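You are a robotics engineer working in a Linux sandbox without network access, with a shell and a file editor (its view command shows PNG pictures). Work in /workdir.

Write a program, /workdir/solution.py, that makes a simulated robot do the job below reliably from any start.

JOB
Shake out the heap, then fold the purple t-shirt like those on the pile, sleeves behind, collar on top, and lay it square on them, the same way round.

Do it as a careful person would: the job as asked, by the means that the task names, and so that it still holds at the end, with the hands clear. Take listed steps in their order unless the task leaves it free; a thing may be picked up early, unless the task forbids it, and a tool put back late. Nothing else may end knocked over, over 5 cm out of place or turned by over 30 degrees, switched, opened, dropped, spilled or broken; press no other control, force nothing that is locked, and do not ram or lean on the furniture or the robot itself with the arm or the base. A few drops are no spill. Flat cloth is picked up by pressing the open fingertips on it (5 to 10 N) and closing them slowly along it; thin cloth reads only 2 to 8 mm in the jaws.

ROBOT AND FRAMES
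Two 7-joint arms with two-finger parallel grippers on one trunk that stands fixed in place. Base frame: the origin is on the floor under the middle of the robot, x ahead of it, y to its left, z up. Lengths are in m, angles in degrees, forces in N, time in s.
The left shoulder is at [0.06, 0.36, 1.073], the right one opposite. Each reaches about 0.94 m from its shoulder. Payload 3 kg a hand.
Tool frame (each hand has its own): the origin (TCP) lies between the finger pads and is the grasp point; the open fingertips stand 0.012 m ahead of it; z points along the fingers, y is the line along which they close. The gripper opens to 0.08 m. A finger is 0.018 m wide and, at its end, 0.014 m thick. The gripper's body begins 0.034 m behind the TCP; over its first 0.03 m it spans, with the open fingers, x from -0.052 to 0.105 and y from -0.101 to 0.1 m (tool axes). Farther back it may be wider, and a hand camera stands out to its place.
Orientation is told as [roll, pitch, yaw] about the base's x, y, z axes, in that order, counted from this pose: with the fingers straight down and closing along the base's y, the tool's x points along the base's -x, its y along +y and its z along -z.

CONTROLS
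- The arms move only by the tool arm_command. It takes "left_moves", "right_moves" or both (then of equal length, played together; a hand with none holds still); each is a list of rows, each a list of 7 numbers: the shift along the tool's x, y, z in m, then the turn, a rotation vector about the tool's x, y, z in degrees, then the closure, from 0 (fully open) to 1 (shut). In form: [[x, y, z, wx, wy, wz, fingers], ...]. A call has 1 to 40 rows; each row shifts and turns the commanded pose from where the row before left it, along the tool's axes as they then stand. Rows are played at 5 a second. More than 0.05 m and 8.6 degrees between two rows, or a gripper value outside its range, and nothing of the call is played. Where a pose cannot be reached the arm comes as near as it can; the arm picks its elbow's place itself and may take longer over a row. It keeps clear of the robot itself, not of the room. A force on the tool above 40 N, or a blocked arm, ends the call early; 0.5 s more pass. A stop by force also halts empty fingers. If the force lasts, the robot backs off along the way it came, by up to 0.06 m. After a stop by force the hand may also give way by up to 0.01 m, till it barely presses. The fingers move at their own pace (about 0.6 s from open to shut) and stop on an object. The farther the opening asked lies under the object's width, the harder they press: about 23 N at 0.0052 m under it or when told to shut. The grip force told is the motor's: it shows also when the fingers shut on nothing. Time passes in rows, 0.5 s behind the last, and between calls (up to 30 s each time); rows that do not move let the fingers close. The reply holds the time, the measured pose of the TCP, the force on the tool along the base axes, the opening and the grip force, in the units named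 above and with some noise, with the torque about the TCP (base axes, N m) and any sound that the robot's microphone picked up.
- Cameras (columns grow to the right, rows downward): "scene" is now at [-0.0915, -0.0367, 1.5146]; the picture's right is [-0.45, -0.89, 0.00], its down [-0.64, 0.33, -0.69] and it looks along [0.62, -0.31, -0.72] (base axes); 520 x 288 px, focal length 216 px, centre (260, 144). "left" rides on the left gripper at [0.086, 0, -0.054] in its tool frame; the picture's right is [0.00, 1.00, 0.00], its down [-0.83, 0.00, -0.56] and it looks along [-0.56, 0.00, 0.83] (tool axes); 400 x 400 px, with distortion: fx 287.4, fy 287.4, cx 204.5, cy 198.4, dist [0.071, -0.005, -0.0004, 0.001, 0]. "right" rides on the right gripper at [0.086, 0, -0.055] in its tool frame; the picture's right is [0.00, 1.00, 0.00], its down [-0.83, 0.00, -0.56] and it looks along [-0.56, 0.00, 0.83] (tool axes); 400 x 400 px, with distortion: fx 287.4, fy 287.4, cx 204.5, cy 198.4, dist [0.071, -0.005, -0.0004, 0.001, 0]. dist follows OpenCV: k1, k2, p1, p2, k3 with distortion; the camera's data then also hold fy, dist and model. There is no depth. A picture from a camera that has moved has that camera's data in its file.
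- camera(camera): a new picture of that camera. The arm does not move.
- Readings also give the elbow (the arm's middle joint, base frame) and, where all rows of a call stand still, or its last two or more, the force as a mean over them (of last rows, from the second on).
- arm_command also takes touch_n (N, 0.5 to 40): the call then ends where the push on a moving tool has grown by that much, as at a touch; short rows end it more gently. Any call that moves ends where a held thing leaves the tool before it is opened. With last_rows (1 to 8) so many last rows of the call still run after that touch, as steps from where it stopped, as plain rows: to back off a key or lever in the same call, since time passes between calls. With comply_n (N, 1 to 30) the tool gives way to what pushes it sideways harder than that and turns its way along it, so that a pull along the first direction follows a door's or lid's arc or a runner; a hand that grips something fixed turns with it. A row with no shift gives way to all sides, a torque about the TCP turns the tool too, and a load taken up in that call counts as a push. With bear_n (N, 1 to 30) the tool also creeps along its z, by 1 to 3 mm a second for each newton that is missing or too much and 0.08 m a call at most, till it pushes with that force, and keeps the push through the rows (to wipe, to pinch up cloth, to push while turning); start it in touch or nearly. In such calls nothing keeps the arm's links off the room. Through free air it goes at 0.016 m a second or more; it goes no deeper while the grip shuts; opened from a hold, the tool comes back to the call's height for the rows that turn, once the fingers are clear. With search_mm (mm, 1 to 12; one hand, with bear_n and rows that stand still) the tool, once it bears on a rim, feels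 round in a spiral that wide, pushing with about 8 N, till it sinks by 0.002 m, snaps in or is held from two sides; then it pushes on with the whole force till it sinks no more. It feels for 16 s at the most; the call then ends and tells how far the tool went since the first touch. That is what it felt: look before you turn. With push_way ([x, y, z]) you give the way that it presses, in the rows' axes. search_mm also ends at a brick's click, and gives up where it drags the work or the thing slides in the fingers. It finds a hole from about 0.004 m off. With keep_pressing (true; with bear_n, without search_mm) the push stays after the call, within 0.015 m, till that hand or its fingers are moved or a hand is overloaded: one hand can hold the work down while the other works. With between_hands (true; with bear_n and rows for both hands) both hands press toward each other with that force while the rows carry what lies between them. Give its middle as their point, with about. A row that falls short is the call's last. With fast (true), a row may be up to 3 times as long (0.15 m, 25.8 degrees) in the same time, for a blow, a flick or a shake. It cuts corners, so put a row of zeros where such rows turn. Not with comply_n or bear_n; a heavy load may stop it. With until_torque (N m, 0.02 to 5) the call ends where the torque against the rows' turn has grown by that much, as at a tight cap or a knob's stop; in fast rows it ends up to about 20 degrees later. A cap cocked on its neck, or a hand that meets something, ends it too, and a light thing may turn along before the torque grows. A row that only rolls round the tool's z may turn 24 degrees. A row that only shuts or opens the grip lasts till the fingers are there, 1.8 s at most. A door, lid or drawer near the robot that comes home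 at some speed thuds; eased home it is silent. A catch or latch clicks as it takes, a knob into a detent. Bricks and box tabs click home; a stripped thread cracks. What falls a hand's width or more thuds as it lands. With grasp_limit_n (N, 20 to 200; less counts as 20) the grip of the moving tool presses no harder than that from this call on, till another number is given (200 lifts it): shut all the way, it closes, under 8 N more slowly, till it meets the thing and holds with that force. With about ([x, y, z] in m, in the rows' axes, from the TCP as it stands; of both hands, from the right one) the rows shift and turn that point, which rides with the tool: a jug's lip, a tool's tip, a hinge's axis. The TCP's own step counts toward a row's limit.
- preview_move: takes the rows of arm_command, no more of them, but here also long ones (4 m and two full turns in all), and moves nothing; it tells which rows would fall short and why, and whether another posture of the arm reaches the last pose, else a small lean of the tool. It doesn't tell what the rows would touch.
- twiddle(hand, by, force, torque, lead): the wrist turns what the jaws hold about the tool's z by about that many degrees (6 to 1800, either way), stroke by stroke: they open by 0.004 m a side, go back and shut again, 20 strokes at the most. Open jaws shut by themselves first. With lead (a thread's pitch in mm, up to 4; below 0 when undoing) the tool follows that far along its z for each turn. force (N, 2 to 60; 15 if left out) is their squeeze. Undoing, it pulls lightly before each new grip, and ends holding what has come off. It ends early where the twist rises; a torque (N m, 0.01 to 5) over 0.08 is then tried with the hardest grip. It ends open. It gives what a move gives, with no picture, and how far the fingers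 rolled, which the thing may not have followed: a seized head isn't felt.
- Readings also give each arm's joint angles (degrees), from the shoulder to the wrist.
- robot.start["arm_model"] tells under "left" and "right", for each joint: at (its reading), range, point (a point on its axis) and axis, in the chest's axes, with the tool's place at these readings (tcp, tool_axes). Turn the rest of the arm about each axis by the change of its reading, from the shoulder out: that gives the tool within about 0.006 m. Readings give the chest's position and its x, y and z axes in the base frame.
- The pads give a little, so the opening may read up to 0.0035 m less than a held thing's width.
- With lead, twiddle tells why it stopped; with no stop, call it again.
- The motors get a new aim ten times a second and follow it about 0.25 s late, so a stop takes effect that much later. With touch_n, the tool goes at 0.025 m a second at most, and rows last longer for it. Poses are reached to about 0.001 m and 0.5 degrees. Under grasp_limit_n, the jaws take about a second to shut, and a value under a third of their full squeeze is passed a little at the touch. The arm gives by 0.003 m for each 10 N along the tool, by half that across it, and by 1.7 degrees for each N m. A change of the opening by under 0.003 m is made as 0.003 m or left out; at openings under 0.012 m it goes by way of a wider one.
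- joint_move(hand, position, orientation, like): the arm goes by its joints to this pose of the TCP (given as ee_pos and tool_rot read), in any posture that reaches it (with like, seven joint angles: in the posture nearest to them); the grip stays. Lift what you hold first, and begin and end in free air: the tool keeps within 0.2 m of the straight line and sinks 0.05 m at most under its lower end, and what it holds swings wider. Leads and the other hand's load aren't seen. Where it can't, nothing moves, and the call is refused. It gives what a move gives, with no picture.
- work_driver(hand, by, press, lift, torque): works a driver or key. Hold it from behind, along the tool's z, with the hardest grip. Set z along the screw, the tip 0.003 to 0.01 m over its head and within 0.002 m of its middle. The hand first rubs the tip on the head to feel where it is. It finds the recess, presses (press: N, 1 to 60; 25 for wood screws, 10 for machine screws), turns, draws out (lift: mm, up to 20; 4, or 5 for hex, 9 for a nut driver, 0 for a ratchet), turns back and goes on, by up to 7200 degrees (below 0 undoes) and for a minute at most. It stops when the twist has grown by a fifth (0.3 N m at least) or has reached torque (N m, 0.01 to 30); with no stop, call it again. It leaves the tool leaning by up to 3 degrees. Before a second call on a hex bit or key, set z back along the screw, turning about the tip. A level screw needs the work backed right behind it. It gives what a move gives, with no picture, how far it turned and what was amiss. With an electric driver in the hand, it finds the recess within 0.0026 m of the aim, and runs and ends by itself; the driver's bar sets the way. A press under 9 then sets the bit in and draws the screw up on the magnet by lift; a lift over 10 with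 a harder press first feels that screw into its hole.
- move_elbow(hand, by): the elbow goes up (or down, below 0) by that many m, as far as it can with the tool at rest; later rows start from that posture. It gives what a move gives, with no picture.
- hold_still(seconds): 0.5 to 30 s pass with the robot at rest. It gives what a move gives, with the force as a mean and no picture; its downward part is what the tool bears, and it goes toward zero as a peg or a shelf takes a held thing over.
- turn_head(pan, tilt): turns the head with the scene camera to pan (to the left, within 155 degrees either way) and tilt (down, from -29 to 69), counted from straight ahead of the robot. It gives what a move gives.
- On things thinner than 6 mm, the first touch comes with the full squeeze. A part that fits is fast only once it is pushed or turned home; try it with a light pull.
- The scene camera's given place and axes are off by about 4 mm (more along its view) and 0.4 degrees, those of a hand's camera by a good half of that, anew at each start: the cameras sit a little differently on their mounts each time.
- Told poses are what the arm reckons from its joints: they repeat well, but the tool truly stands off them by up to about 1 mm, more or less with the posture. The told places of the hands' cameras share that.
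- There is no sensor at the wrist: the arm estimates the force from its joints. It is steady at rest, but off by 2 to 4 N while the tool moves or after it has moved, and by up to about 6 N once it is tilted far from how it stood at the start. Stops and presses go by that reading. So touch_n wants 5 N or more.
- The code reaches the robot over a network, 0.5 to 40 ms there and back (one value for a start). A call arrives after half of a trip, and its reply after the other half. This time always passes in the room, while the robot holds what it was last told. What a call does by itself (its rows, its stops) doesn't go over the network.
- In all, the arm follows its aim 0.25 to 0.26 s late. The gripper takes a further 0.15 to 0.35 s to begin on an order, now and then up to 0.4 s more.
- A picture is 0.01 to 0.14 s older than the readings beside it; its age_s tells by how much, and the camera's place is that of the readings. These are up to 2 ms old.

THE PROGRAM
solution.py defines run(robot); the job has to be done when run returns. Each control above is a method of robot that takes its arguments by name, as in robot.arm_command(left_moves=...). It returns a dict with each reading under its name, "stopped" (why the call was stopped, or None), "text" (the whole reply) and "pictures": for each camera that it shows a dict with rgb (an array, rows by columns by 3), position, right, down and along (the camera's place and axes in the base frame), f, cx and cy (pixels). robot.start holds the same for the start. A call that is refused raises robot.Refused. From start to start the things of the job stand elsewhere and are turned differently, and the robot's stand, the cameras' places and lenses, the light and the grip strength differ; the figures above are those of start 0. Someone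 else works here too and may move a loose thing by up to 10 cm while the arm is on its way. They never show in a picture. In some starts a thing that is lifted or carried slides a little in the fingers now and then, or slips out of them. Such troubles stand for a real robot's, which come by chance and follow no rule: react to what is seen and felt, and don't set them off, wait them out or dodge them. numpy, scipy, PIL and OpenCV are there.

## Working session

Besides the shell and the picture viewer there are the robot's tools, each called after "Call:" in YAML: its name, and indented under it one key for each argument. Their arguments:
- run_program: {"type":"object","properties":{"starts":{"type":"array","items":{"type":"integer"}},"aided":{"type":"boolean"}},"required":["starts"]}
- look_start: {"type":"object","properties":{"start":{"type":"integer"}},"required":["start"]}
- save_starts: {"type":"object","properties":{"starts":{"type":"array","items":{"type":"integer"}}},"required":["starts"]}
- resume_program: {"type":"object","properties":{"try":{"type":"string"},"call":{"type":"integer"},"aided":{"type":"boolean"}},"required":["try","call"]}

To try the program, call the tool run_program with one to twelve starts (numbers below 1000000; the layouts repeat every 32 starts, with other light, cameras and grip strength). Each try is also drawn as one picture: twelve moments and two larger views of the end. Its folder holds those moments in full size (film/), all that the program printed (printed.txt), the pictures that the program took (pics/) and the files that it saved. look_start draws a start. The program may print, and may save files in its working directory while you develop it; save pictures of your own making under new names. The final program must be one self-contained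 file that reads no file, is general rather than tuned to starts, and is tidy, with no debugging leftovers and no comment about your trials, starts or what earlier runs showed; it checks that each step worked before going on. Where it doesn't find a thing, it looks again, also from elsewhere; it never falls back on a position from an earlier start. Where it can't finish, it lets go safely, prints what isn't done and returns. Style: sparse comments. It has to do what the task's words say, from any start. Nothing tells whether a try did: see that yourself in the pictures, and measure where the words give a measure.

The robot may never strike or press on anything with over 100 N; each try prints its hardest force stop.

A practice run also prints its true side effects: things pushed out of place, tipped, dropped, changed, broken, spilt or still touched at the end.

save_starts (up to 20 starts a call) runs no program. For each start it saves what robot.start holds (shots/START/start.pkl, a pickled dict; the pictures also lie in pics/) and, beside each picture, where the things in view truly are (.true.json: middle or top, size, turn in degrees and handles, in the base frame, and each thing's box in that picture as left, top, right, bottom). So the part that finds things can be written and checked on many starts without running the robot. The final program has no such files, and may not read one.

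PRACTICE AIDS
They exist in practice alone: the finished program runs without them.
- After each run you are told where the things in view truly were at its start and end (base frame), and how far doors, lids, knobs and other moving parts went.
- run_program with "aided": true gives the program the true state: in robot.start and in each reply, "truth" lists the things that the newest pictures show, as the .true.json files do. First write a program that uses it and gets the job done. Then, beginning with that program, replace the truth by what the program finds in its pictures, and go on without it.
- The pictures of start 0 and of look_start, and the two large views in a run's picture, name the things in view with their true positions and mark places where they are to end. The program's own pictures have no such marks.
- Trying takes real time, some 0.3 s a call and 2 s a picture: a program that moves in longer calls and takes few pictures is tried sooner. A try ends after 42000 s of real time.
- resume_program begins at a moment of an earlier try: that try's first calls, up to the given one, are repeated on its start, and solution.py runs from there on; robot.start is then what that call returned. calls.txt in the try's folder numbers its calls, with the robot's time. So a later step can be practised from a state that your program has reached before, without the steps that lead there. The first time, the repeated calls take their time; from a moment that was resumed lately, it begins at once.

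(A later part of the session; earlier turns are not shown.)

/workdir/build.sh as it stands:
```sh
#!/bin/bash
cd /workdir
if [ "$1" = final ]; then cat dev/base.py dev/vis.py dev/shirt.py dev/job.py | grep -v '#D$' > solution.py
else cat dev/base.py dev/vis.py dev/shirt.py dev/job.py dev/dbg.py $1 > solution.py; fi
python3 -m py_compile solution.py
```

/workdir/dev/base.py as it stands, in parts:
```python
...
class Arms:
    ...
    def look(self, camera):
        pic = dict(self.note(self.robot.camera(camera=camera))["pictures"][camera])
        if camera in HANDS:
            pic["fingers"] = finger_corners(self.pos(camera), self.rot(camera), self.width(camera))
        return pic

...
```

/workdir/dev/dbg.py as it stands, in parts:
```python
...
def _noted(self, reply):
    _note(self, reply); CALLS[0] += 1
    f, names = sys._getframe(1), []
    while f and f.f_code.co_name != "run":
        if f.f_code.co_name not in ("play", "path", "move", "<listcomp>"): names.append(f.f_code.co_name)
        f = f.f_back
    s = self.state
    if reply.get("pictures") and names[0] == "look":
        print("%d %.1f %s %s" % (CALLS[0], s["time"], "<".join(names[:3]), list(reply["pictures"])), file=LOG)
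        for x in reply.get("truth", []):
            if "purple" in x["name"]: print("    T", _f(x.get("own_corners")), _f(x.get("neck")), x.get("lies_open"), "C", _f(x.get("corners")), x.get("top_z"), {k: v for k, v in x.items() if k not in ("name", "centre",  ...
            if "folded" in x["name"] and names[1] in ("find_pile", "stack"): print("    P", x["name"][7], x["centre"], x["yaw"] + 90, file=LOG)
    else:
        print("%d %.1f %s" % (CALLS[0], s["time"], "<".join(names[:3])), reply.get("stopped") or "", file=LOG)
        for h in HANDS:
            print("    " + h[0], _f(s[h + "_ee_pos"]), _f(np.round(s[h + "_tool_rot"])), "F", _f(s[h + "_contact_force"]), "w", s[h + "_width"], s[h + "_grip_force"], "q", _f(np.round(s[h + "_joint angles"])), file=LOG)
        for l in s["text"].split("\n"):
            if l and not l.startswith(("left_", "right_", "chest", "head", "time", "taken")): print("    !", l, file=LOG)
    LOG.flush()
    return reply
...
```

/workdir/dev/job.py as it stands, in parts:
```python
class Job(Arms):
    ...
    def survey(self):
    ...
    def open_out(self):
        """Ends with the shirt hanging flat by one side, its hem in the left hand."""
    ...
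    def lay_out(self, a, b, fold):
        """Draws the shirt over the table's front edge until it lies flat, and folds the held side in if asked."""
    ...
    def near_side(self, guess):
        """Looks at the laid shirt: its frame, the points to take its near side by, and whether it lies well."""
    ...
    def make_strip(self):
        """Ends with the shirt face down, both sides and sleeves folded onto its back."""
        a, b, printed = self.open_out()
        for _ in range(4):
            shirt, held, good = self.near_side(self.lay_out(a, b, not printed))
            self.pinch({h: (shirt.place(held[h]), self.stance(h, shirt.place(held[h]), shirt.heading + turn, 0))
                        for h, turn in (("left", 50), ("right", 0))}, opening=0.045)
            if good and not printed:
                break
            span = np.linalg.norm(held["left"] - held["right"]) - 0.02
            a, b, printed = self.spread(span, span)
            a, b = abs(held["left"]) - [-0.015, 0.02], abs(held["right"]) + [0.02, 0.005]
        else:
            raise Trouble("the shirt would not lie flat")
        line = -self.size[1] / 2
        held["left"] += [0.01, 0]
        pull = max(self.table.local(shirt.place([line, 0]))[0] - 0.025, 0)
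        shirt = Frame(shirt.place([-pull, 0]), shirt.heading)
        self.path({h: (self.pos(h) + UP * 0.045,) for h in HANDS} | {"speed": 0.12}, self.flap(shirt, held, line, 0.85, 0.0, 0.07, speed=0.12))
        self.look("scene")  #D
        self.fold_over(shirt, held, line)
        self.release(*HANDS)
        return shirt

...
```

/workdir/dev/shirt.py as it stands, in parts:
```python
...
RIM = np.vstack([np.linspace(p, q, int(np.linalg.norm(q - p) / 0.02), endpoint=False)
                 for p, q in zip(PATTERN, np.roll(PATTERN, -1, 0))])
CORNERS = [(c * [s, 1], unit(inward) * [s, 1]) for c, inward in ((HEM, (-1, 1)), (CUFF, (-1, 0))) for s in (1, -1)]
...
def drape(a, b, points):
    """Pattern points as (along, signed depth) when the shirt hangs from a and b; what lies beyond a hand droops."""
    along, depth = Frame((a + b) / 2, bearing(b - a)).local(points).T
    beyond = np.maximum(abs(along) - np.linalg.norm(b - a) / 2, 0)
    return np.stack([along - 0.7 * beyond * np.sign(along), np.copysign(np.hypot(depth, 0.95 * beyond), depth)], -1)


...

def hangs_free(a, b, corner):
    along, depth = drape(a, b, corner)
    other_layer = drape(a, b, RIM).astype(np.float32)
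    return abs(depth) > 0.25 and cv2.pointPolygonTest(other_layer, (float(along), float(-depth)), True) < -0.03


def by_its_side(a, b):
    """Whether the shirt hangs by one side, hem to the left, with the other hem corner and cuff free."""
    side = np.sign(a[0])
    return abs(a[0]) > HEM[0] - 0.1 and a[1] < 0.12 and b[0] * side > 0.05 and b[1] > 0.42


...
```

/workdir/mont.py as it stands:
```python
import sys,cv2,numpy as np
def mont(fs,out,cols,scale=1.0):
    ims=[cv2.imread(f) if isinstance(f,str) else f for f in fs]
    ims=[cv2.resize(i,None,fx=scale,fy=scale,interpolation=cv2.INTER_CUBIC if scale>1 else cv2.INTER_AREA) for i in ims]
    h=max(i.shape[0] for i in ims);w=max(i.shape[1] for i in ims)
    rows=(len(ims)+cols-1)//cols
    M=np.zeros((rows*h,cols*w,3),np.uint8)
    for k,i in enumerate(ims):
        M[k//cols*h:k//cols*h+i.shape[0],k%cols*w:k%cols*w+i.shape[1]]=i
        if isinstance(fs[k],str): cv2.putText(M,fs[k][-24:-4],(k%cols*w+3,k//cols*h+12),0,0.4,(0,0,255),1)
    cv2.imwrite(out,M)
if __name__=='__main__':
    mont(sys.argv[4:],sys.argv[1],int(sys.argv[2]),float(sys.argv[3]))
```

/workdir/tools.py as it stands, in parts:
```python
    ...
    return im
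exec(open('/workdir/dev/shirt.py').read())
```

View /workdir/pics/m.png

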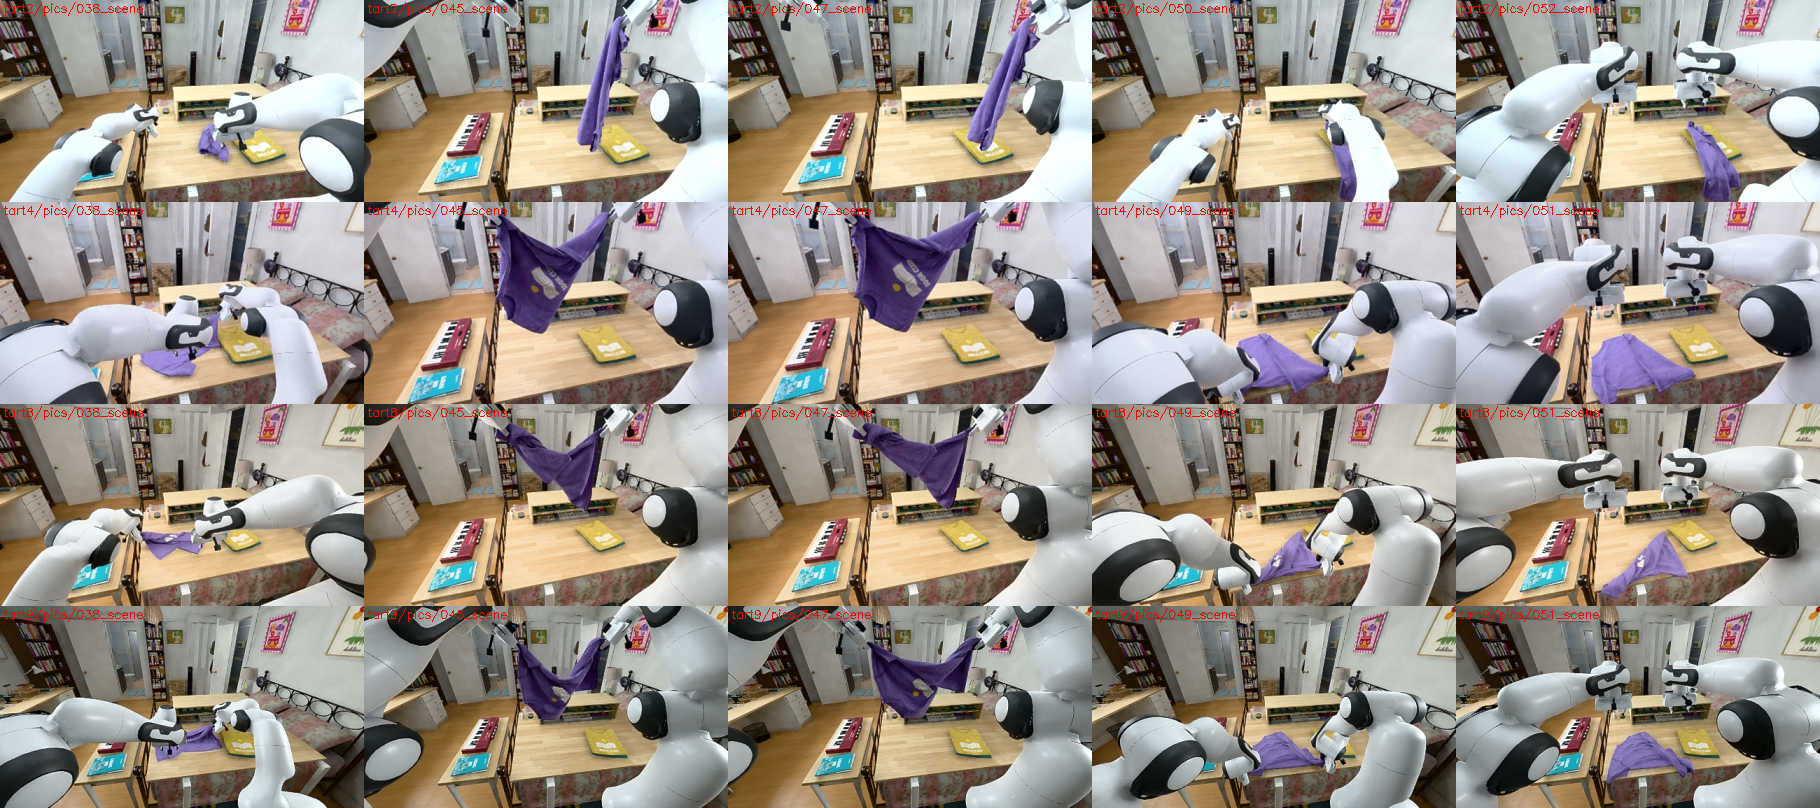

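```bash
cd /workdir && python3 - <<'E'
s=open('dev/job.py').read()
s=s.replace("            if good and not printed:","            good = True  #D\n            if good and not printed:")
open('dev/job.py','w').write(s)
s=open('dev/shirt.py').read()
a=s.index("def hangs_free"); b=s.index("def by_its_side")
s=s[:a]+'''def hangs_free(a, b, corner):
    along, depth = drape(a, b, corner)
    other_layer = drape(a, b, RIM).astype(np.float32)
    return abs(depth) > 0.22 and cv2.pointPolygonTest(other_layer, (float(along), float(-depth)), True) < -0.02


'''+s[b:]
open('dev/shirt.py','w').write(s)
E
./build.sh && (python3 mock.py 2 > /tmp/m0 2>&1 & python3 mock.py 1 > /tmp/m1 2>&1; wait); cat /tmp/m0; echo; cat /tmp/m1; grep -h '^#' mock/[21]/trace.txt | grep -v spread | cut -c1-200
python3 - <<'E'
from tools import *
for a,b in (([0.24,0.02],[-0.23,0.6175]),([0.24,0],[-0.36,0.51]),([0.24,0],[-0.29,0.58]),([0.24,0],[-0.08,0.7])):
    a,b=np.array(a),np.array(b)
    for c,_ in CORNERS:
        al,d=drape(a,b,c); print(a,b,c,round(al,2),round(d,2),round(cv2.pointPolygonTest(drape(a,b,RIM).astype(np.float32),(float(al),float(-d)),True),3))
E
```

```text
23 ['left REACH 0.72']
again: the shirt is still tangled
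46 ['left REACH 0.71', 'right REACH 0.73', 'right REACH 0.76']
47 ['right REACH 0.74']
62 ['left REACH 0.72']
100 ['left REACH 0.72']
142 ['HANDS NEAR']
148 ['right WRIST']
150 ['right WRIST']
151 ['HANDS NEAR', 'right WRIST']
153 ['right REACH 0.72']
181 ['left REACH 0.75', 'right REACH 0.71', 'right REACH 0.73']
182 ['left REACH 0.75', 'right REACH 0.73']
185 ['left REACH 0.74', 'right REACH 0.72', 'right REACH 0.73']
187 ['left REACH 0.78', 'left REACH 0.79', 'left REACH 0.80']
189 ['left REACH 0.78', 'left REACH 0.79']
190 ['left REACH 0.72', 'left REACH 0.76']
193 ['right REACH 0.71']
end 255.49999999999383 Frame([0.7879,-0.5047],10.0) ((0.786, -0.505), 10) [-0.2921,-0.2043] [0.0411,0.1601]

63 ['left REACH 0.72', 'left REACH 0.74']
65 ['left REACH 0.71']
148 ['left REACH 0.72', 'left REACH 0.73', 'left REACH 0.74']
150 ['left REACH 0.72', 'left REACH 0.73', 'left REACH 0.74']
end 212.0999999999963 Frame([0.7387,-0.5738],4.0) ((0.737, -0.573), 4) [-0.2732,-0.3205] [0.0672,0.0056]
# survey 0.7443 Frame([0.4507,0.1438],2.2) Frame([0.7384,-0.5726],4.0) [0.3484,0.278]
# length 0.646
# length 0.762
# hold [0.3425,0.5275] [-0.2402,0.02] 0.9384 0.0101
# regrasp right [-0.36,0.51] [0.5493,-0.3276] [0.62,-0.256] [0.1535,0.4061]
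# hold [0.3371,0.4743] [-0.325,0.545] 0.864 0
# regrasp left [-0.24,0] [0.5489,-0.3171] [0.566,-0.282] [0.0985,0.43]
# hold [0.2,0] [0.3486,0.4921] 0.873 0.0133
# flat Frame([0.7213,0.1344],5.2) Frame([0.7437,0.133],5.9) 0.6731 [0.156,0.1449,0.1419,0.1418,0.1417,0.1389,0.1392,0.1409,0.1572,0.166,0.1249,0] {left:[-0.2207,0.0185],right:[-0.3007,0.4647]}
# hold [0.2405,0.04] [0.3257,0.4564] 0.8321 0
# flat Frame([0.7213,0.1344],5.2) Frame([0.7385,0.1213],-2.8) 0.6346 [0.125,0.1295,0.136,0.1425,0.1459,0.1467,0.145,0.1523,0.1538,0.0312,0,0] {left:[-0.2218,0.0183],right:[-0.2266,0.451]}
# strip {left:[-0.1129,0.013],right:[0.1798,0.0606]} {left:[-0.1068,0.4612],right:[0.1566,0.4442]}
# handy 0.9718 Frame([0.6141,-0.4502],15.0)
# pile Frame([0.7378,-0.5728],3.9) [0.3485,0.2779]
# pile Frame([0.7017,-0.54],4.1) [0.3485,0.2779]
# pile Frame([0.6647,-0.5083],4.0) [0.3486,0.2771]
# pile Frame([0.6371,-0.4455],15.0) [0.3481,0.2774]
# pile Frame([0.6361,-0.4431],14.9) [0.3482,0.2781]
# pile Frame([0.6364,-0.4454],15.1) [0.3484,0.2777]
# pile Frame([0.6356,-0.4436],15.0) [0.3481,0.2774]
# packet {left:[-0.1184,0.3477],right:[0.1452,0.3347]} {left:[-0.1085,0.1429],right:[0.1838,0.1425]}
# survey 0.7443 Frame([0.4627,0.239],4.5) Frame([0.7875,-0.5041],10.0) [0.348,0.2781]
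# length 0.744
# length 0.694
# hold [0.23,0.6175] [-0.2402,0.02] 0.5007 0
# length 0.676
# length 0.762
# hold [0.36,0.51] [-0.2402,0.02] 0.9007 0.0067
# regrasp right [-0.36,0.51] [0.5809,-0.244] [0.626,-0.162] [0.1314,0.4126]
# hold [0.36,0.51] [-0.325,0.545] 0.8935 0
# regrasp left [-0.24,0] [0.5827,-0.2659] [0.598,-0.256] [0.0961,0.5041]
# hold [0.22,0] [0.3486,0.4921] 0.8872 0.0134
# flat Frame([0.7405,0.1506],7.5) Frame([0.7598,0.1409],7.7) 0.6538 [0.1607,0.169,0.1692,0.1677,0.1648,0.1621,0.1605,0.1606,0.1591,0.1615,0.1353,0] {left:[-0.2221,0.0173],right:[-0.2962,0.4917]}
# hold [0.24,0] [0.3257,0.4564] 0.8063 0
# flat Frame([0.7405,0.1506],7.5) Frame([0.7679,0.1509],7.9) 0.5385 [0.1176,0.1161,0.1142,0.1132,0.1175,0.1166,0.1135,0.1139,0.1301,0.1174,0,0] {left:[-0.2156,0.0419],right:[-0.3038,0.4617]}
# strip {left:[-0.081,0.0198],right:[0.1353,0.0173]} {left:[-0.108,0.4784],right:[0.1743,0.4669]}
# handy 1.05 Frame([0.6435,-0.5291],15.0)
# pile Frame([0.7869,-0.5049],10.0) [0.3479,0.2776]
# pile Frame([0.7474,-0.4759],10.0) [0.3481,0.2776]
# pile Frame([0.7468,-0.5074],15.0) [0.3477,0.2774]
# pile Frame([0.7076,-0.4779],15.0) [0.3483,0.2776]
# pile Frame([0.7085,-0.5128],15.0) [0.3479,0.2774]
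# pile Frame([0.6699,-0.4825],14.9) [0.348,0.2778]
# pile Frame([0.6707,-0.5229],15.0) [0.3482,0.2778]
# packet {left:[-0.108,0.4057],right:[0.1699,0.3229]} {left:[-0.1114,0.1085],right:[0.1622,0.1442]}
[0.24 0.02] [-0.23    0.6175] [0.24 0.  ] -0.38 -0.02 -0.018
[0.24 0.02] [-0.23    0.6175] [-0.24  0.  ] -0.1 -0.39 -0.026
[0.24 0.02] [-0.23    0.6175] [0.36 0.51] -0.07 0.4 -0.024
[0.24 0.02] [-0.23    0.6175] [-0.36  0.51] 0.38 -0.17 -0.023
[0.24 0.  ] [-0.36  0.51] [0.24 0.  ] -0.39 -0.0 -0.0
[0.24 0.  ] [-0.36  0.51] [-0.24  0.  ] -0.03 -0.31 0.098
[0.24 0.  ] [-0.36  0.51] [0.36 0.51] -0.15 0.47 -0.201
[0.24 0.  ] [-0.36  0.51] [-0.36  0.51] 0.39 0.0 -0.0
[0.24 0.  ] [-0.29  0.58] [0.24 0.  ] -0.39 0.0 -0.0
[0.24 0.  ] [-0.29  0.58] [-0.24  0.  ] -0.07 -0.35 0.048
[0.24 0.  ] [-0.29  0.58] [0.36 0.51] -0.1 0.43 -0.083
[0.24 0.  ] [-0.29  0.58] [-0.36  0.51] 0.39 -0.1 -0.014
[0.24 0.  ] [-0.08  0.7 ] [0.24 0.  ] -0.38 -0.0 -0.0
[0.24 0.  ] [-0.08  0.7 ] [-0.24  0.  ] -0.19 -0.44 -0.243
[0.24 0.  ] [-0.08  0.7 ] [0.36 0.51] 0.03 0.32 0.019
[0.24 0.  ] [-0.08  0.7 ] [-0.36  0.51] 0.33 -0.33 -0.156
```

```bash
cd /workdir && cat > dev/x1.py <<'E'


def run(robot):
    job = Job(robot)
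    job.survey()
    try:
        a, b, printed = job.open_out()
        shirt, held, good = job.near_side(job.lay_out(a, b, False))
    except Trouble as trouble:
        print("not done:", trouble)
    job.look("scene")
E
./build.sh dev/x1.py
```

```text
(no output)
```

Call:
run_program:
  starts: [0,1,2,4,8,9]
  aided: true

```text
start 0: the program crashed; ended at 85 s after 60 calls; force stops 0; side effects: club tee is still touched; picture: runs/010_start0/film.png
truly, at the start (base frame, m): purple t-shirt middle [0.658, -0.323, 0.787], its own corners (two of the hem, then the upper outer ends) [[0.717, -0.422, 0.746], [0.702, -0.36, 0.745], [0.769, -0.252, 0.755], [0.734, -0.335, 0.745]], the middle of its top edge [0.642, -0.247, 0.767], 13% lying open
truly, at the end (base frame, m): purple t-shirt middle [0.775, -0.242, 0.805], its own corners (two of the hem, then the upper outer ends) [[0.456, -0.388, 0.746], [0.644, 0.062, 0.751], [0.818, 0.064, 0.745], [0.786, -0.504, 1.063]], the middle of its top edge [0.802, -0.295, 0.768], 51% lying open; press base middle [1.107, -0.646, 0.911], turned -95.0 degrees; poppy card middle [1.161, -0.475, 0.89], turned -5.0 degrees; folded yellow t-shirt middle [0.721, -0.79, 0.773], turned -93.0 degrees; teal bulb middle [1.096, -0.414, 0.774], turned -95.0 degrees; violet card middle [1.168, -0.39, 0.89], turned -5.0 degrees; flower press board middle [1.147, -0.65, 0.878], turned -95.0 degrees; folded teal t-shirt middle [0.727, -0.798, 0.753], turned -96.0 degrees; pink bulb middle [1.1, -0.366, 0.774], turned -95.0 degrees
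truly, parts that move: high A sharp key turns from 0 (shut) to 5 (open) degrees: -0 at the start, -0 to -0 on the way, -0 at the end; top C key turns from 0 (shut) to 5 (open) degrees: -0 at the start, -0 to -0 on the way, -0 at the end; high B key turns from 0 (shut) to 5 (open) degrees: -0 at the start, -0 to -0 on the way, -0 at the end; high E key turns from 0 (shut) to 5 (open) degrees: -0 at the start, -0 to -0 on the way, -0 at the end; middle B key turns from 0 (shut) to 5 (open) degrees: -0 at the start, -0 to -0 on the way, -0 at the end
not done: the left hand fell short
Traceback (most recent call last):
  File "solution.py", line 869, in run
    job.look("scene")
    ~~~~~~~~^^^^^^^^^
  File "solution.py", line 164, in look
    pic = dict(self.note(self.robot.camera(camera=camera))["pictures"][camera])
               ~~~~~~~~~^^^^^^^^^^^^^^^^^^^^^^^^^^^^^^^^^^
  File "solution.py", line 849, in _noted
    if "folded" in x["name"] and names[1] in ("find_pile", "stack"): print("    P", x["name"][7], x["centre"], x["yaw"] + 90, file=LOG)
                                 ~~~~~^^^
IndexError: list index out of range

start 1: the program crashed; ended at 19 s after 15 calls; force stops 0; side effects: club tee is still touched; picture: runs/010_start1/film.png
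truly, at the start (base frame, m): purple t-shirt middle [0.673, -0.25, 0.784], its own corners (two of the hem, then the upper outer ends) [[0.539, -0.204, 0.744], [0.674, -0.232, 0.744], [0.586, -0.325, 0.745], [0.605, -0.171, 0.743]], the middle of its top edge [0.812, -0.262, 0.751], 13% lying open; folded yellow t-shirt middle [0.715, -0.555, 0.772], turned -89.0 degrees; folded teal t-shirt middle [0.72, -0.561, 0.752], turned -92.0 degrees
truly, at the end (base frame, m): purple t-shirt middle [0.677, -0.252, 0.778], its own corners (two of the hem, then the upper outer ends) [[0.539, -0.204, 0.744], [0.674, -0.232, 0.744], [0.586, -0.325, 0.746], [0.605, -0.171, 0.743]], the middle of its top edge [0.812, -0.264, 0.746], 13% lying open; folded yellow t-shirt middle [0.715, -0.555, 0.772], turned -89.0 degrees; folded teal t-shirt middle [0.72, -0.561, 0.752], turned -92.0 degrees; violet card middle [1.183, -0.297, 0.888], turned -1.0 degrees; marigold card middle [1.185, -0.212, 0.888], turned -1.0 degrees; poppy card middle [1.181, -0.382, 0.888], turned -1.0 degrees; paperback book middle [0.638, 0.462, 0.734], turned -85.0 degrees; paperback book middle [0.64, 0.459, 0.723], turned -89.0 degrees
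not done: the right hand holds nothing
Traceback (most recent call last):
  File "solution.py", line 869, in run
    job.look("scene")
    ~~~~~~~~^^^^^^^^^
  File "solution.py", line 164, in look
    pic = dict(self.note(self.robot.camera(camera=camera))["pictures"][camera])
               ~~~~~~~~~^^^^^^^^^^^^^^^^^^^^^^^^^^^^^^^^^^
  File "solution.py", line 849, in _noted
    if "folded" in x["name"] and names[1] in ("find_pile", "stack"): print("    P", x["name"][7], x["centre"], x["yaw"] + 90, file=LOG)
                                 ~~~~~^^^
IndexError: list index out of range

start 2: the program crashed; ended at 18 s after 15 calls; force stops 0; side effects: club tee is still touched; picture: runs/010_start2/film.png
truly, at the start (base frame, m): purple t-shirt middle [0.673, -0.313, 0.793], its own corners (two of the hem, then the upper outer ends) [[0.789, -0.321, 0.751], [0.729, -0.298, 0.751], [0.678, -0.182, 0.76], [0.727, -0.258, 0.751]], the middle of its top edge [0.602, -0.284, 0.773], 13% lying open; folded yellow t-shirt middle [0.682, -0.672, 0.779], turned -81.0 degrees; folded teal t-shirt middle [0.686, -0.673, 0.759], turned -84.0 degrees
truly, at the end (base frame, m): purple t-shirt middle [0.674, -0.314, 0.791], its own corners (two of the hem, then the upper outer ends) [[0.789, -0.321, 0.751], [0.729, -0.298, 0.751], [0.677, -0.182, 0.76], [0.727, -0.258, 0.751]], the middle of its top edge [0.603, -0.285, 0.774], 13% lying open; folded yellow t-shirt middle [0.682, -0.672, 0.779], turned -81.0 degrees; folded teal t-shirt middle [0.686, -0.673, 0.759], turned -84.0 degrees; paperback book middle [0.649, 0.407, 0.742], turned -87.0 degrees; sign base middle [1.121, -0.625, 0.777], turned -93.0 degrees; paperback book middle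 [0.651, 0.404, 0.731], turned -91.0 degrees; poppy card middle [1.169, -0.452, 0.896], turned -3.0 degrees; violet card middle [1.173, -0.367, 0.896], turned -3.0 degrees; press base middle [1.121, -0.625, 0.916], turned -93.0 degrees; letter sign board middle [1.176, -0.627, 0.76], turned -93.0 degrees; marigold card middle [1.177, -0.282, 0.896], turned -3.0 degrees
not done: the right hand holds nothing
Traceback (most recent call last):
  File "solution.py", line 869, in run
    job.look("scene")
    ~~~~~~~~^^^^^^^^^
  File "solution.py", line 164, in look
    pic = dict(self.note(self.robot.camera(camera=camera))["pictures"][camera])
               ~~~~~~~~~^^^^^^^^^^^^^^^^^^^^^^^^^^^^^^^^^^
  File "solution.py", line 849, in _noted
    if "folded" in x["name"] and names[1] in ("find_pile", "stack"): print("    P", x["name"][7], x["centre"], x["yaw"] + 90, file=LOG)
                                 ~~~~~^^^
IndexError: list index out of range

start 4: the program ran to its end; ended at 61 s after 46 calls; force stops 0; side effects: club tee is still touched; picture: runs/010_start4/film.png
truly, at the start (base frame, m): purple t-shirt middle [0.689, -0.244, 0.783], its own corners (two of the hem, then the upper outer ends) [[0.548, -0.233, 0.744], [0.686, -0.227, 0.743], [0.623, -0.339, 0.745], [0.604, -0.184, 0.743]], the middle of its top edge [0.827, -0.222, 0.751], 13% lying open
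truly, at the end (base frame, m): purple t-shirt middle [0.566, -0.199, 1.372], its own corners (two of the hem, then the upper outer ends) [[0.583, -0.493, 1.39], [0.568, -0.229, 1.133], [0.54, 0.236, 1.424], [0.553, -0.459, 1.315]], the middle of its top edge [0.548, -0.093, 1.244], 16% lying open
not done: the shirt is still tangled

start 8: the program ran to its end; ended at 74 s after 56 calls; force stops 0; side effects: club tee is still touched; picture: runs/010_start8/film.png
truly, at the start (base frame, m): purple t-shirt middle [0.667, -0.241, 0.793], its own corners (two of the hem, then the upper outer ends) [[0.799, -0.295, 0.754], [0.665, -0.259, 0.754], [0.758, -0.171, 0.755], [0.73, -0.324, 0.753]], the middle of its top edge [0.529, -0.221, 0.761], 13% lying open
truly, at the end (base frame, m): purple t-shirt middle [0.556, -0.161, 1.324], its own corners (two of the hem, then the upper outer ends) [[0.522, 0.169, 1.434], [0.558, 0.102, 1.043], [0.502, -0.075, 1.396], [0.558, -0.336, 1.231]], the middle of its top edge [0.537, -0.444, 1.459], 17% lying open
truly, parts that move: high G sharp key turns from 0 (shut) to 5 (open) degrees: -0 at the start, -0 to -0 on the way, -0 at the end; high A sharp key turns from 0 (shut) to 5 (open) degrees: -0 at the start, -0 to -0 on the way, -0 at the end; high F sharp key turns from 0 (shut) to 5 (open) degrees: -0 at the start, -0 to -0 on the way, -0 at the end; top C key turns from 0 (shut) to 5 (open) degrees: -0 at the start, -0 to -0 on the way, -0 at the end; high B key turns from 0 (shut) to 5 (open) degrees: -0 at the start, -0 to -0 on the way, -0 at the end; high F key turns from 0 (shut) to 5 (open) degrees: -0 at the start, -0 to -0 on the way, -0 at the end; high E key turns from 0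 (shut) to 5 (open) degrees: -0 at the start, -0 to -0 on the way, -0 at the end
not done: no corner hangs free

start 9: the program crashed; ended at 44 s after 29 calls; force stops 1, the hardest at 40 N; side effects: club tee is still touched; picture: runs/010_start9/film.png
truly, at the start (base frame, m): purple t-shirt middle [0.664, -0.279, 0.779], its own corners (two of the hem, then the upper outer ends) [[0.604, -0.15, 0.74], [0.677, -0.267, 0.74], [0.549, -0.268, 0.741], [0.674, -0.175, 0.739]], the middle of its top edge [0.752, -0.388, 0.747], 13% lying open; folded yellow t-shirt middle [0.684, -0.68, 0.768], turned -104.0 degrees; folded teal t-shirt middle [0.686, -0.688, 0.747], turned -107.0 degrees
truly, at the end (base frame, m): purple t-shirt middle [0.632, -0.028, 0.858], its own corners (two of the hem, then the upper outer ends) [[0.666, -0.232, 0.74], [0.666, -0.02, 0.74], [0.662, 0.147, 1.181], [0.563, -0.265, 0.748]], the middle of its top edge [0.59, 0.072, 0.851], 20% lying open; folded yellow t-shirt middle [0.684, -0.68, 0.768], turned -104.0 degrees; folded teal t-shirt middle [0.686, -0.688, 0.747], turned -107.0 degrees
not done: stopped in row 6 (right hand): the force on the tool passed its limit at 40 N (the readings are from after the stop); the commanded pose is now the measured one
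Traceback (most recent call last):
  File "solution.py", line 869, in run
    job.look("scene")
    ~~~~~~~~^^^^^^^^^
  File "solution.py", line 164, in look
    pic = dict(self.note(self.robot.camera(camera=camera))["pictures"][camera])
               ~~~~~~~~~^^^^^^^^^^^^^^^^^^^^^^^^^^^^^^^^^^
  File "solution.py", line 849, in _noted
    if "folded" in x["name"] and names[1] in ("find_pile", "stack"): print("    P", x["name"][7], x["centre"], x["yaw"] + 90, file=LOG)
                                 ~~~~~^^^
IndexError: list index out of range
```

```bash
cd /workdir; sed -i 's/names\[1\] in ("find_pile", "stack")/set(names) \& {"find_pile", "stack"}/' dev/dbg.py; grep -v '^    [lr]' runs/010_start0/trace.txt | cut -c1-190 | sed 's/ C \[.*//' ; python3 mont.py pics/m.png 6 0.62 $(ls runs/010_start0/pics/*.png | tail -n +6)
```

```text
1 1.6 survey 
    ! left joints allow a turn about the tool's z of: [240.0, -80.0]
    ! right joints allow a turn about the tool's z of: [150.0, -180.0]
2 1.6 look<survey ['left']
    T [[0.717,-0.422,0.746],[0.702,-0.36,0.745],[0.769,-0.252,0.755],[0.734,-0.335,0.745]] [0.642,-0.247,0.767] 0.13
3 1.6 look<survey ['right']
    T [[0.717,-0.422,0.746],[0.702,-0.36,0.745],[0.769,-0.252,0.755],[0.734,-0.335,0.745]] [0.642,-0.247,0.767] 0.13
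4 3.5 survey 
    ! left joints allow a turn about the tool's z of: [280.0, -120.0]
5 6.8 survey stopped in row 14 (left hand): the force on the tool changed by as much as was asked; the commanded pose now lies on the row's line, as far along as the tool got
    ! left joints allow a turn about the tool's z of: [280.0, -120.0]
    ! stopped in row 14 (left hand): the force on the tool changed by as much as was asked; the commanded pose now lies on the row's line, as far along as the tool got
6 8.2 survey 
7 9.1 survey 
    ! left joints allow a turn about the tool's z of: [280.0, -120.0]
# survey 0.7443 Frame([0.468,0.1016],-4.8) Frame([0.7098,-0.7905],-4.1) [0.3465,0.2789]
8 11.2 overview<pick_up<open_out 
    ! left joints allow a turn about the tool's z of: [250.0, -90.0]
    ! right joints allow a turn about the tool's z of: [120.0, -200.0]
9 11.2 look<view<overview ['left']
    T [[0.717,-0.422,0.746],[0.702,-0.36,0.745],[0.769,-0.252,0.755],[0.734,-0.335,0.745]] [0.642,-0.247,0.767] 0.13
10 11.2 look<view<overview ['right']
    T [[0.717,-0.422,0.746],[0.702,-0.36,0.745],[0.769,-0.252,0.755],[0.734,-0.335,0.745]] [0.642,-0.247,0.767] 0.13
11 12.8 pick_up<open_out 
    ! left joints allow a turn about the tool's z of: [180.0, -150.0]
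12 16.3 pinch<pick_up<open_out 
    ! right joints allow a turn about the tool's z of: [260.0, -130.0]
13 19.6 grip<pinch<pick_up 
    ! right joints allow a turn about the tool's z of: [260.0, -130.0]
14 19.6 look<pinch<pick_up ['right']
    T [[0.724,-0.418,0.746],[0.705,-0.358,0.745],[0.769,-0.251,0.755],[0.734,-0.335,0.745]] [0.641,-0.249,0.768] 0.12
15 24.9 shake<take_tail<pick_up 
    ! left joints allow a turn about the tool's z of: [180.0, -150.0]
    ! right joints allow a turn about the tool's z of: [110.0, -210.0]
16 24.9 look<shake<take_tail ['scene']
    T [[0.623,-0.018,1.566],[0.642,-0.03,1.177],[0.573,0.064,0.987],[0.647,-0.039,1.308]] [0.634,0.029,1.163] 0.07
# length 0.62
17 28.3 take_tail<pick_up<open_out 
    ! left joints allow a turn about the tool's z of: [170.0, -180.0]
    ! right joints allow a turn about the tool's z of: [160.0, -250.0]
18 28.3 look<view<take_tail ['left']
    T [[0.569,-0.427,1.123],[0.575,-0.412,0.746],[0.57,-0.039,0.751],[0.575,-0.457,0.852]] [0.65,-0.279,0.746] 0.17
19 30.1 pinch<take_tail<pick_up 
    ! left joints allow a turn about the tool's z of: [220.0, -160.0]
20 32.9 grip<pinch<take_tail 
    ! left joints allow a turn about the tool's z of: [220.0, -160.0]
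21 32.9 look<pinch<take_tail ['left']
    T [[0.569,-0.426,1.123],[0.575,-0.412,0.746],[0.55,-0.052,0.745],[0.581,-0.451,0.851]] [0.65,-0.279,0.746] 0.16
22 34.5 release<pick_up<open_out 
    ! right joints allow a turn about the tool's z of: [160.0, -250.0]
23 39.2 shake<take_tail<pick_up 
    ! left joints allow a turn about the tool's z of: [230.0, -130.0]
    ! right joints allow a turn about the tool's z of: [240.0, -170.0]
24 39.2 look<shake<take_tail ['scene']
    T [[0.502,-0.284,0.844],[0.495,-0.174,1.074],[0.555,-0.234,1.571],[0.595,-0.246,0.92]] [0.581,-0.156,1.259] 0.08
# length 0.782
25 41.8 take_tail<pick_up<open_out 
    ! left joints allow a turn about the tool's z of: [210.0, -120.0]
    ! right joints allow a turn about the tool's z of: [160.0, -200.0]
26 41.8 look<view<take_tail ['right']
    T [[0.53,-0.179,0.747],[0.611,0.164,0.783],[0.667,0.118,1.299],[0.651,-0.052,0.745]] [0.685,0.18,0.961] 0.18
27 43.7 pinch<take_tail<pick_up 
    ! right joints allow a turn about the tool's z of: [200.0, -210.0]
28 47.1 grip<pinch<take_tail 
    ! right joints allow a turn about the tool's z of: [200.0, -210.0]
29 47.1 look<pinch<take_tail ['right']
    T [[0.52,-0.178,0.753],[0.626,0.168,0.782],[0.667,0.118,1.299],[0.651,-0.052,0.745]] [0.693,0.177,0.96] 0.17
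30 51.0 spread<open_out 
    ! left joints allow a turn about the tool's z of: [160.0, -160.0]
    ! right joints allow a turn about the tool's z of: [190.0, -130.0]
31 51.0 look<spread<open_out ['scene']
    T [[0.504,-0.531,1.429],[0.517,-0.296,1.078],[0.569,0.113,1.428],[0.556,-0.353,0.943]] [0.594,-0.013,1.098] 0.17
# spread 0.6344 0.146 0.4527
32 52.2 spread<open_out 
    ! left joints allow a turn about the tool's z of: [160.0, -160.0]
    ! right joints allow a turn about the tool's z of: [190.0, -120.0]
33 52.2 look<spread<open_out ['scene']
    T [[0.498,-0.566,1.429],[0.518,-0.289,1.102],[0.573,0.145,1.428],[0.556,-0.354,0.96]] [0.589,-0.008,1.106] 0.16
# spread 0.6984 0.098 1.52
34 53.5 spread<open_out 
    ! left joints allow a turn about the tool's z of: [160.0, -160.0]
    ! right joints allow a turn about the tool's z of: [190.0, -120.0]
35 53.5 look<spread<open_out ['scene']
    T [[0.497,-0.579,1.43],[0.52,-0.285,1.114],[0.573,0.158,1.428],[0.559,-0.354,0.968]] [0.589,-0.006,1.11] 0.15
# spread 0.7254 0.072 1.511
36 54.7 spread<open_out 
    ! left joints allow a turn about the tool's z of: [160.0, -160.0]
    ! right joints allow a turn about the tool's z of: [200.0, -120.0]
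37 54.7 look<spread<open_out ['scene']
    T [[0.496,-0.59,1.429],[0.52,-0.281,1.126],[0.574,0.168,1.428],[0.561,-0.353,0.975]] [0.588,-0.003,1.113] 0.14
# spread 0.7454 0.052 1.657
38 55.9 spread<open_out 
    ! left joints allow a turn about the tool's z of: [160.0, -160.0]
    ! right joints allow a turn about the tool's z of: [200.0, -120.0]
39 55.9 look<spread<open_out ['scene']
    T [[0.495,-0.599,1.431],[0.521,-0.277,1.138],[0.574,0.178,1.429],[0.562,-0.353,0.984]] [0.588,-0.002,1.118] 0.12
# spread 0.7654 0.026 2.222
40 57.1 spread<open_out 
    ! left joints allow a turn about the tool's z of: [160.0, -160.0]
    ! right joints allow a turn about the tool's z of: [200.0, -120.0]
41 57.1 look<spread<open_out ['scene']
    T [[0.495,-0.609,1.429],[0.527,-0.272,1.149],[0.576,0.188,1.428],[0.565,-0.352,0.991]] [0.589,0,1.122] 0.11
# spread 0.7854 0.006 1.474
# hold [0.3075,0.5625] [-0.2405,0.04] 0.8992 0.0013
42 61.0 regrasp<open_out 
    ! left joints allow a turn about the tool's z of: [170.0, -180.0]
    ! right joints allow a turn about the tool's z of: [210.0, -130.0]
43 61.0 look<regrasp<open_out ['scene']
    T [[0.759,-0.66,0.956],[0.675,-0.302,0.758],[0.841,0.141,0.951],[0.512,-0.37,0.749]] [0.673,-0.031,0.746] 0.41
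44 62.6 release<regrasp<open_out 
    ! right joints allow a turn about the tool's z of: [210.0, -130.0]
45 65.2 regrasp<open_out 
    ! right joints allow a turn about the tool's z of: [120.0, -260.0]
46 65.2 look<view<regrasp ['right']
    T [[0.787,-0.584,0.75],[0.673,-0.261,0.756],[0.842,0.142,0.951],[0.527,-0.354,0.747]] [0.646,0.006,0.746] 0.45
# regrasp right [-0.36,0.51] [0.509,-0.3715] [0.53,-0.374] [0.1011,0.4688]
47 67.2 pinch<regrasp<open_out 
    ! right joints allow a turn about the tool's z of: [200.0, -210.0]
48 70.5 grip<pinch<regrasp 
    ! right joints allow a turn about the tool's z of: [200.0, -210.0]
49 70.5 look<pinch<regrasp ['right']
    T [[0.787,-0.584,0.75],[0.673,-0.26,0.757],[0.842,0.142,0.952],[0.54,-0.364,0.753]] [0.641,0,0.746] 0.44
50 74.9 spread<open_out 
    ! left joints allow a turn about the tool's z of: [170.0, -150.0]
    ! right joints allow a turn about the tool's z of: [190.0, -140.0]
51 74.9 look<spread<open_out ['scene']
    T [[0.553,-0.446,0.892],[0.611,0.022,0.916],[0.565,0.078,1.427],[0.519,-0.489,1.433]] [0.505,-0.191,1.229] 0.16
# spread 0.5646 0.114 0.3448
52 76.1 spread<open_out 
    ! left joints allow a turn about the tool's z of: [160.0, -150.0]
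    ! right joints allow a turn about the tool's z of: [190.0, -130.0]
53 76.1 look<spread<open_out ['scene']
    T [[0.553,-0.445,0.9],[0.597,0.026,0.922],[0.568,0.1,1.428],[0.515,-0.511,1.437]] [0.506,-0.194,1.255] 0.16
# spread 0.6089 0.094 1.088
54 77.3 spread<open_out 
    ! left joints allow a turn about the tool's z of: [160.0, -160.0]
    ! right joints allow a turn about the tool's z of: [190.0, -130.0]
55 77.3 look<spread<open_out ['scene']
    T [[0.554,-0.443,0.904],[0.595,0.028,0.927],[0.57,0.114,1.429],[0.514,-0.524,1.437]] [0.521,-0.195,1.266] 0.15
# spread 0.6346 0.078 1.15
# hold [0.36,0.51] [-0.3425,0.5275] 0.7791 0
56 81.1 regrasp<open_out 
    ! left joints allow a turn about the tool's z of: [170.0, -180.0]
    ! right joints allow a turn about the tool's z of: [200.0, -140.0]
57 81.1 look<regrasp<open_out ['scene']
    T [[0.502,-0.378,0.747],[0.593,0.093,0.751],[0.846,0.136,1.056],[0.786,-0.504,1.063]] [0.816,-0.175,0.887] 0.47
58 82.7 release<regrasp<open_out 
    ! left joints allow a turn about the tool's z of: [160.0, -180.0]
59 84.8 regrasp<open_out 
    ! left hand out of reach, approached as far as the arm can: row 6 (row 6: the arm is stretched; short by 0.048 m and 5.0 degrees)
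    ! left joints allow a turn about the tool's z of: [240.0, -90.0]
60 84.8 look ['scene']
    T [[0.456,-0.388,0.746],[0.644,0.062,0.751],[0.818,0.064,0.745],[0.786,-0.503,1.063]] [0.802,-0.296,0.768] 0.51
```

View /workdir/pics/m.png

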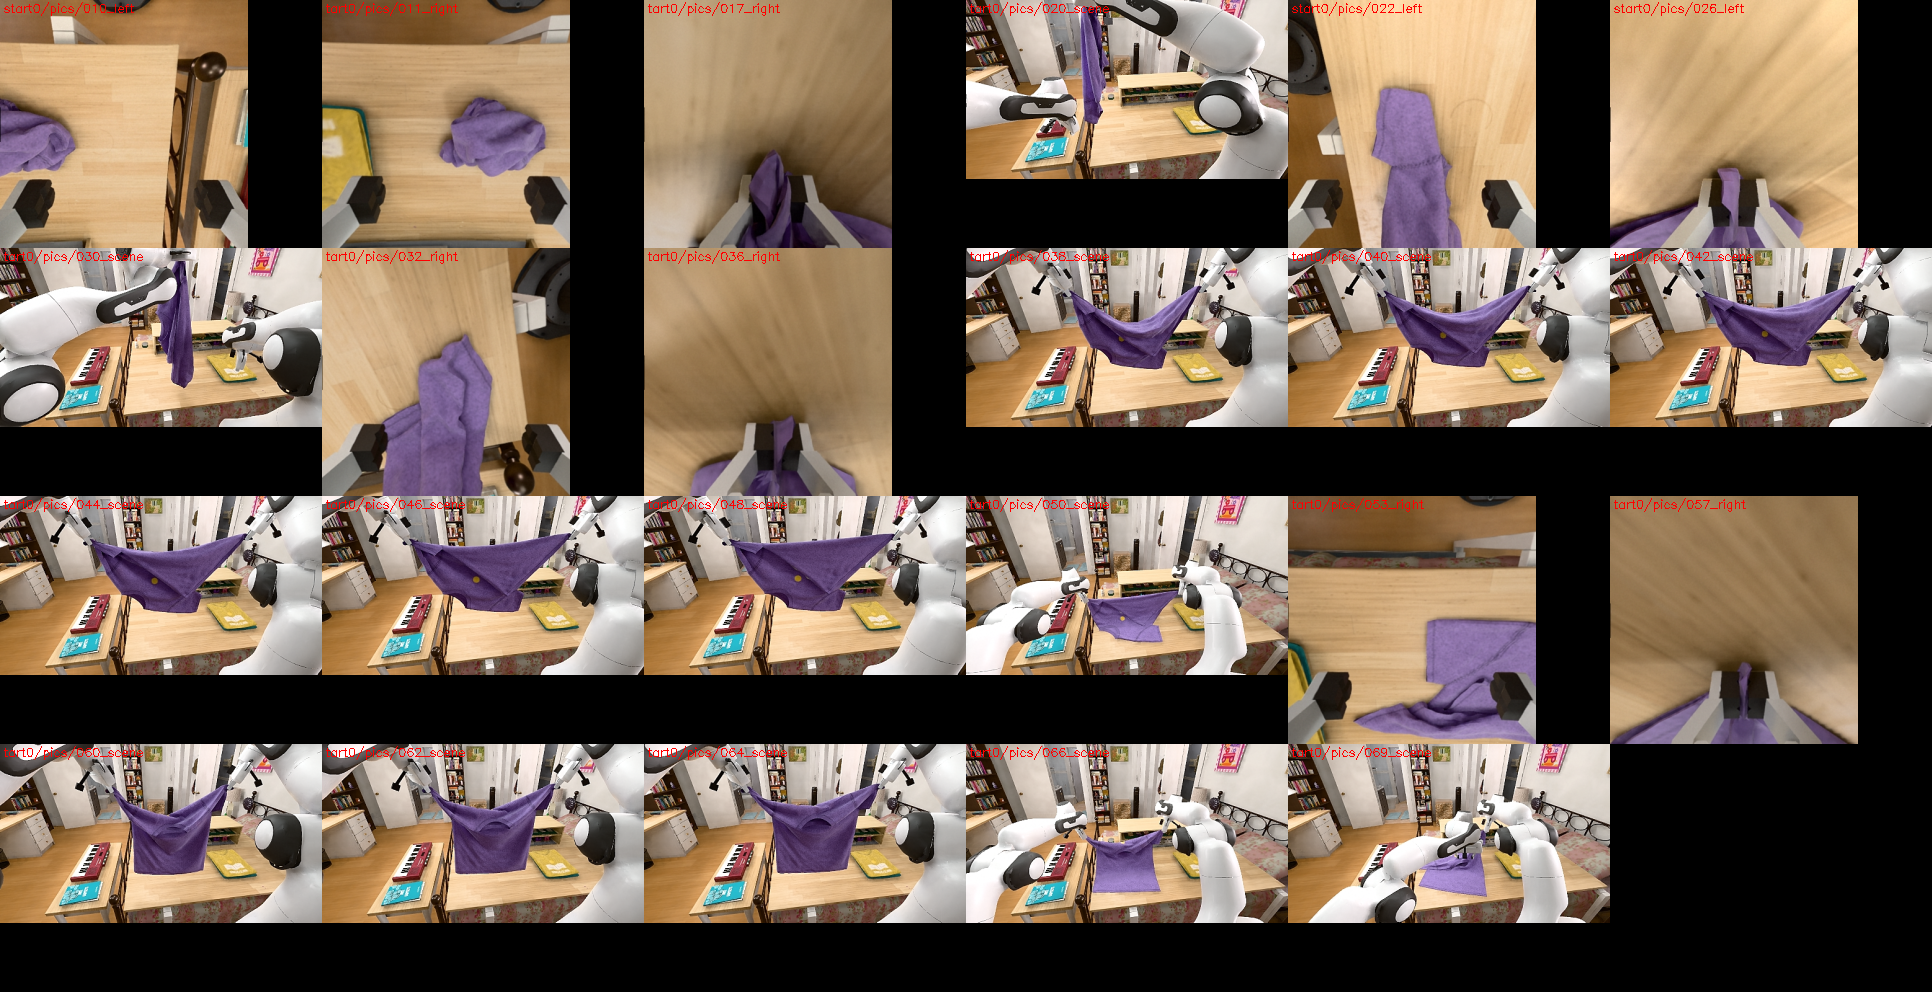

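```bash
cd /workdir && sed -i 's/("left_", "right_", "chest", "head", "time", "taken")/("left_", "right_", "chest", "head", "time", "taken", "left joints allow", "right joints allow", "stopped")/; s/, "C", _f(x.get("corners")), x.get("top_z"), {k: v .*/, file=LOG)/' dev/dbg.py; for s in 1 2; do tail -n 14 runs/010_start$s/trace.txt | grep -v 'allow\|^    [lT]' | cut -c1-150; done; for s in 4 8; do grep '^#' runs/010_start$s/trace.txt; done; tail -n 22 runs/010_start9/trace.txt | grep -v 'allow\|^    [T]' | cut -c1-150;  python3 mont.py pics/m.png 7 0.52 runs/010_start[12]/pics/01[1-9]_right.png $(ls runs/010_start4/pics/*.png | tail -n +7 | sed '10,13d') $(ls runs/010_start8/pics/*.png | tail -n +7| sed '10,12d') $(ls runs/010_start9/pics/*.png | tail -n +7)
```

```text
    r [0.5429,-0.3713,1.125] [-0,15,-2] F [-0.6,2.8,1.2] w 0.0799 0.0 q [-4,-4,3,113,0,86,0]
12 15.3 pinch<pick_up<open_out 
    r [0.8171,-0.2575,0.7707] [-0,0,-78] F [-2.3,-0.2,10] w 0.069 0.1 q [9,64,-3,63,3,54,84]
13 18.6 grip<pinch<pick_up 
    r [0.8161,-0.2575,0.7653] [-0,0,-78] F [-1.6,1.8,4.5] w 0.0 19.1 q [9,64,-2,63,3,54,84]
14 18.6 look<pinch<pick_up ['right']
15 18.6 look ['scene']
    r [0.5323,-0.422,1.128] [-0,15,-3] F [2.3,0.3,0.9] w 0.0799 0.1 q [-16,-5,8,114,-1,86,-4]
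12 14.8 pinch<pick_up<open_out 
    r [0.7655,-0.4057,0.7728] [-0,-0,118] F [0.2,0.9,0.8] w 0.0711 0.0 q [-16,53,15,86,-17,44,-112]
13 18.1 grip<pinch<pick_up 
    r [0.7659,-0.4067,0.7648] [-0,-0,118] F [0,-1.1,2.2] w 0.0 24.3 q [-16,54,15,85,-17,44,-112]
14 18.1 look<pinch<pick_up ['right']
15 18.1 look ['scene']
# survey 0.742 Frame([0.4446,0.1456],2.2) Frame([0.7363,-0.5759],5.0) [0.3406,0.2714]
# length 0.454
# length 0.714
# spread 0.6091 0.096 0.2223
# spread 0.6386 0.092 -0.0735
# spread 0.6646 0.1 0.2742
# spread 0.694 0.05 1.477
# spread 0.714 0.036 1.791
# spread 0.734 0.024 1.675
# spread 0.754 0.008 2.858
# spread 0.774 0.004 3.352
# hold [0.2402,0.02] [-0.23,0.6175] 0.5945 0
# survey 0.7528 Frame([0.4267,0.1429],2.2) Frame([0.7793,-0.6372],13.9) [0.3436,0.275]
# length 0.47
# length 0.71
# spread 0.6568 0.07 -0.7651
# spread 0.6768 0.052 0.9041
# spread 0.6968 0.03 0.6759
# spread 0.7168 0.01 -0.0873
# spread 0.7368 0 0.8659
# hold [0.2405,0.04] [-0.1543,0.66] 0.8755 0
# regrasp left [-0.24,0] [0.5148,-0.0624] [0.584,-0.106] [0.1474,0.2548]
# spread 0.5605 0.106 -0.8749
# spread 0.5993 0.078 0.1704
# spread 0.6193 0.056 0.8806
# spread 0.6305 0.046 0.3663
# hold [0,0.68] [0,0] 0.6536 0
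24 37.9 look<shake<take_tail ['scene']
# length 0.67
25 40.9 take_tail<pick_up<open_out 
    l [0.6646,0.1476,1.197] [0,-20,-20] F [0.5,-1.2,-0.2] w 0.0036 32.9 q [18,2,2,103,0,54,-0]
    r [0.5533,-0.1896,0.9761] [-0,8,72] F [-0.3,0,0.7] w 0.0784 0.0 q [17,5,4,126,-8,54,-46]
26 40.9 look<view<take_tail ['right']
27 42.7 pinch<take_tail<pick_up 
    l [0.6646,0.1471,1.197] [0,-20,-20] F [-0.3,-1.5,-0.1] w 0.0036 32.5 q [18,2,2,103,0,54,-0]
    r [0.579,-0.2695,0.7556] [0,0,76] F [0.1,0.5,-0.4] w 0.0554 0.1 q [8,32,2,129,-3,19,-64]
28 44.3 grip<pinch<take_tail stopped in row 6 (right hand): the force on the tool passed its limit at 40 N (the readings are from after the stop); the
    l [0.6647,0.1468,1.197] [0,-20,-20] F [0.5,-1.6,-0.1] w 0.0036 32.6 q [18,2,2,103,0,54,-0]
    r [0.5782,-0.2693,0.7512] [0,0,76] F [-20.2,1.7,20.4] w 0.0347 0.0 q [8,32,2,129,-3,19,-64]
    ! stops so far: 1, the hardest at 40 N
    ! stopped in row 6 (right hand): the force on the tool passed its limit at 40 N (the readings are from after the stop); the commanded pose is now 
29 44.3 look ['scene']
```

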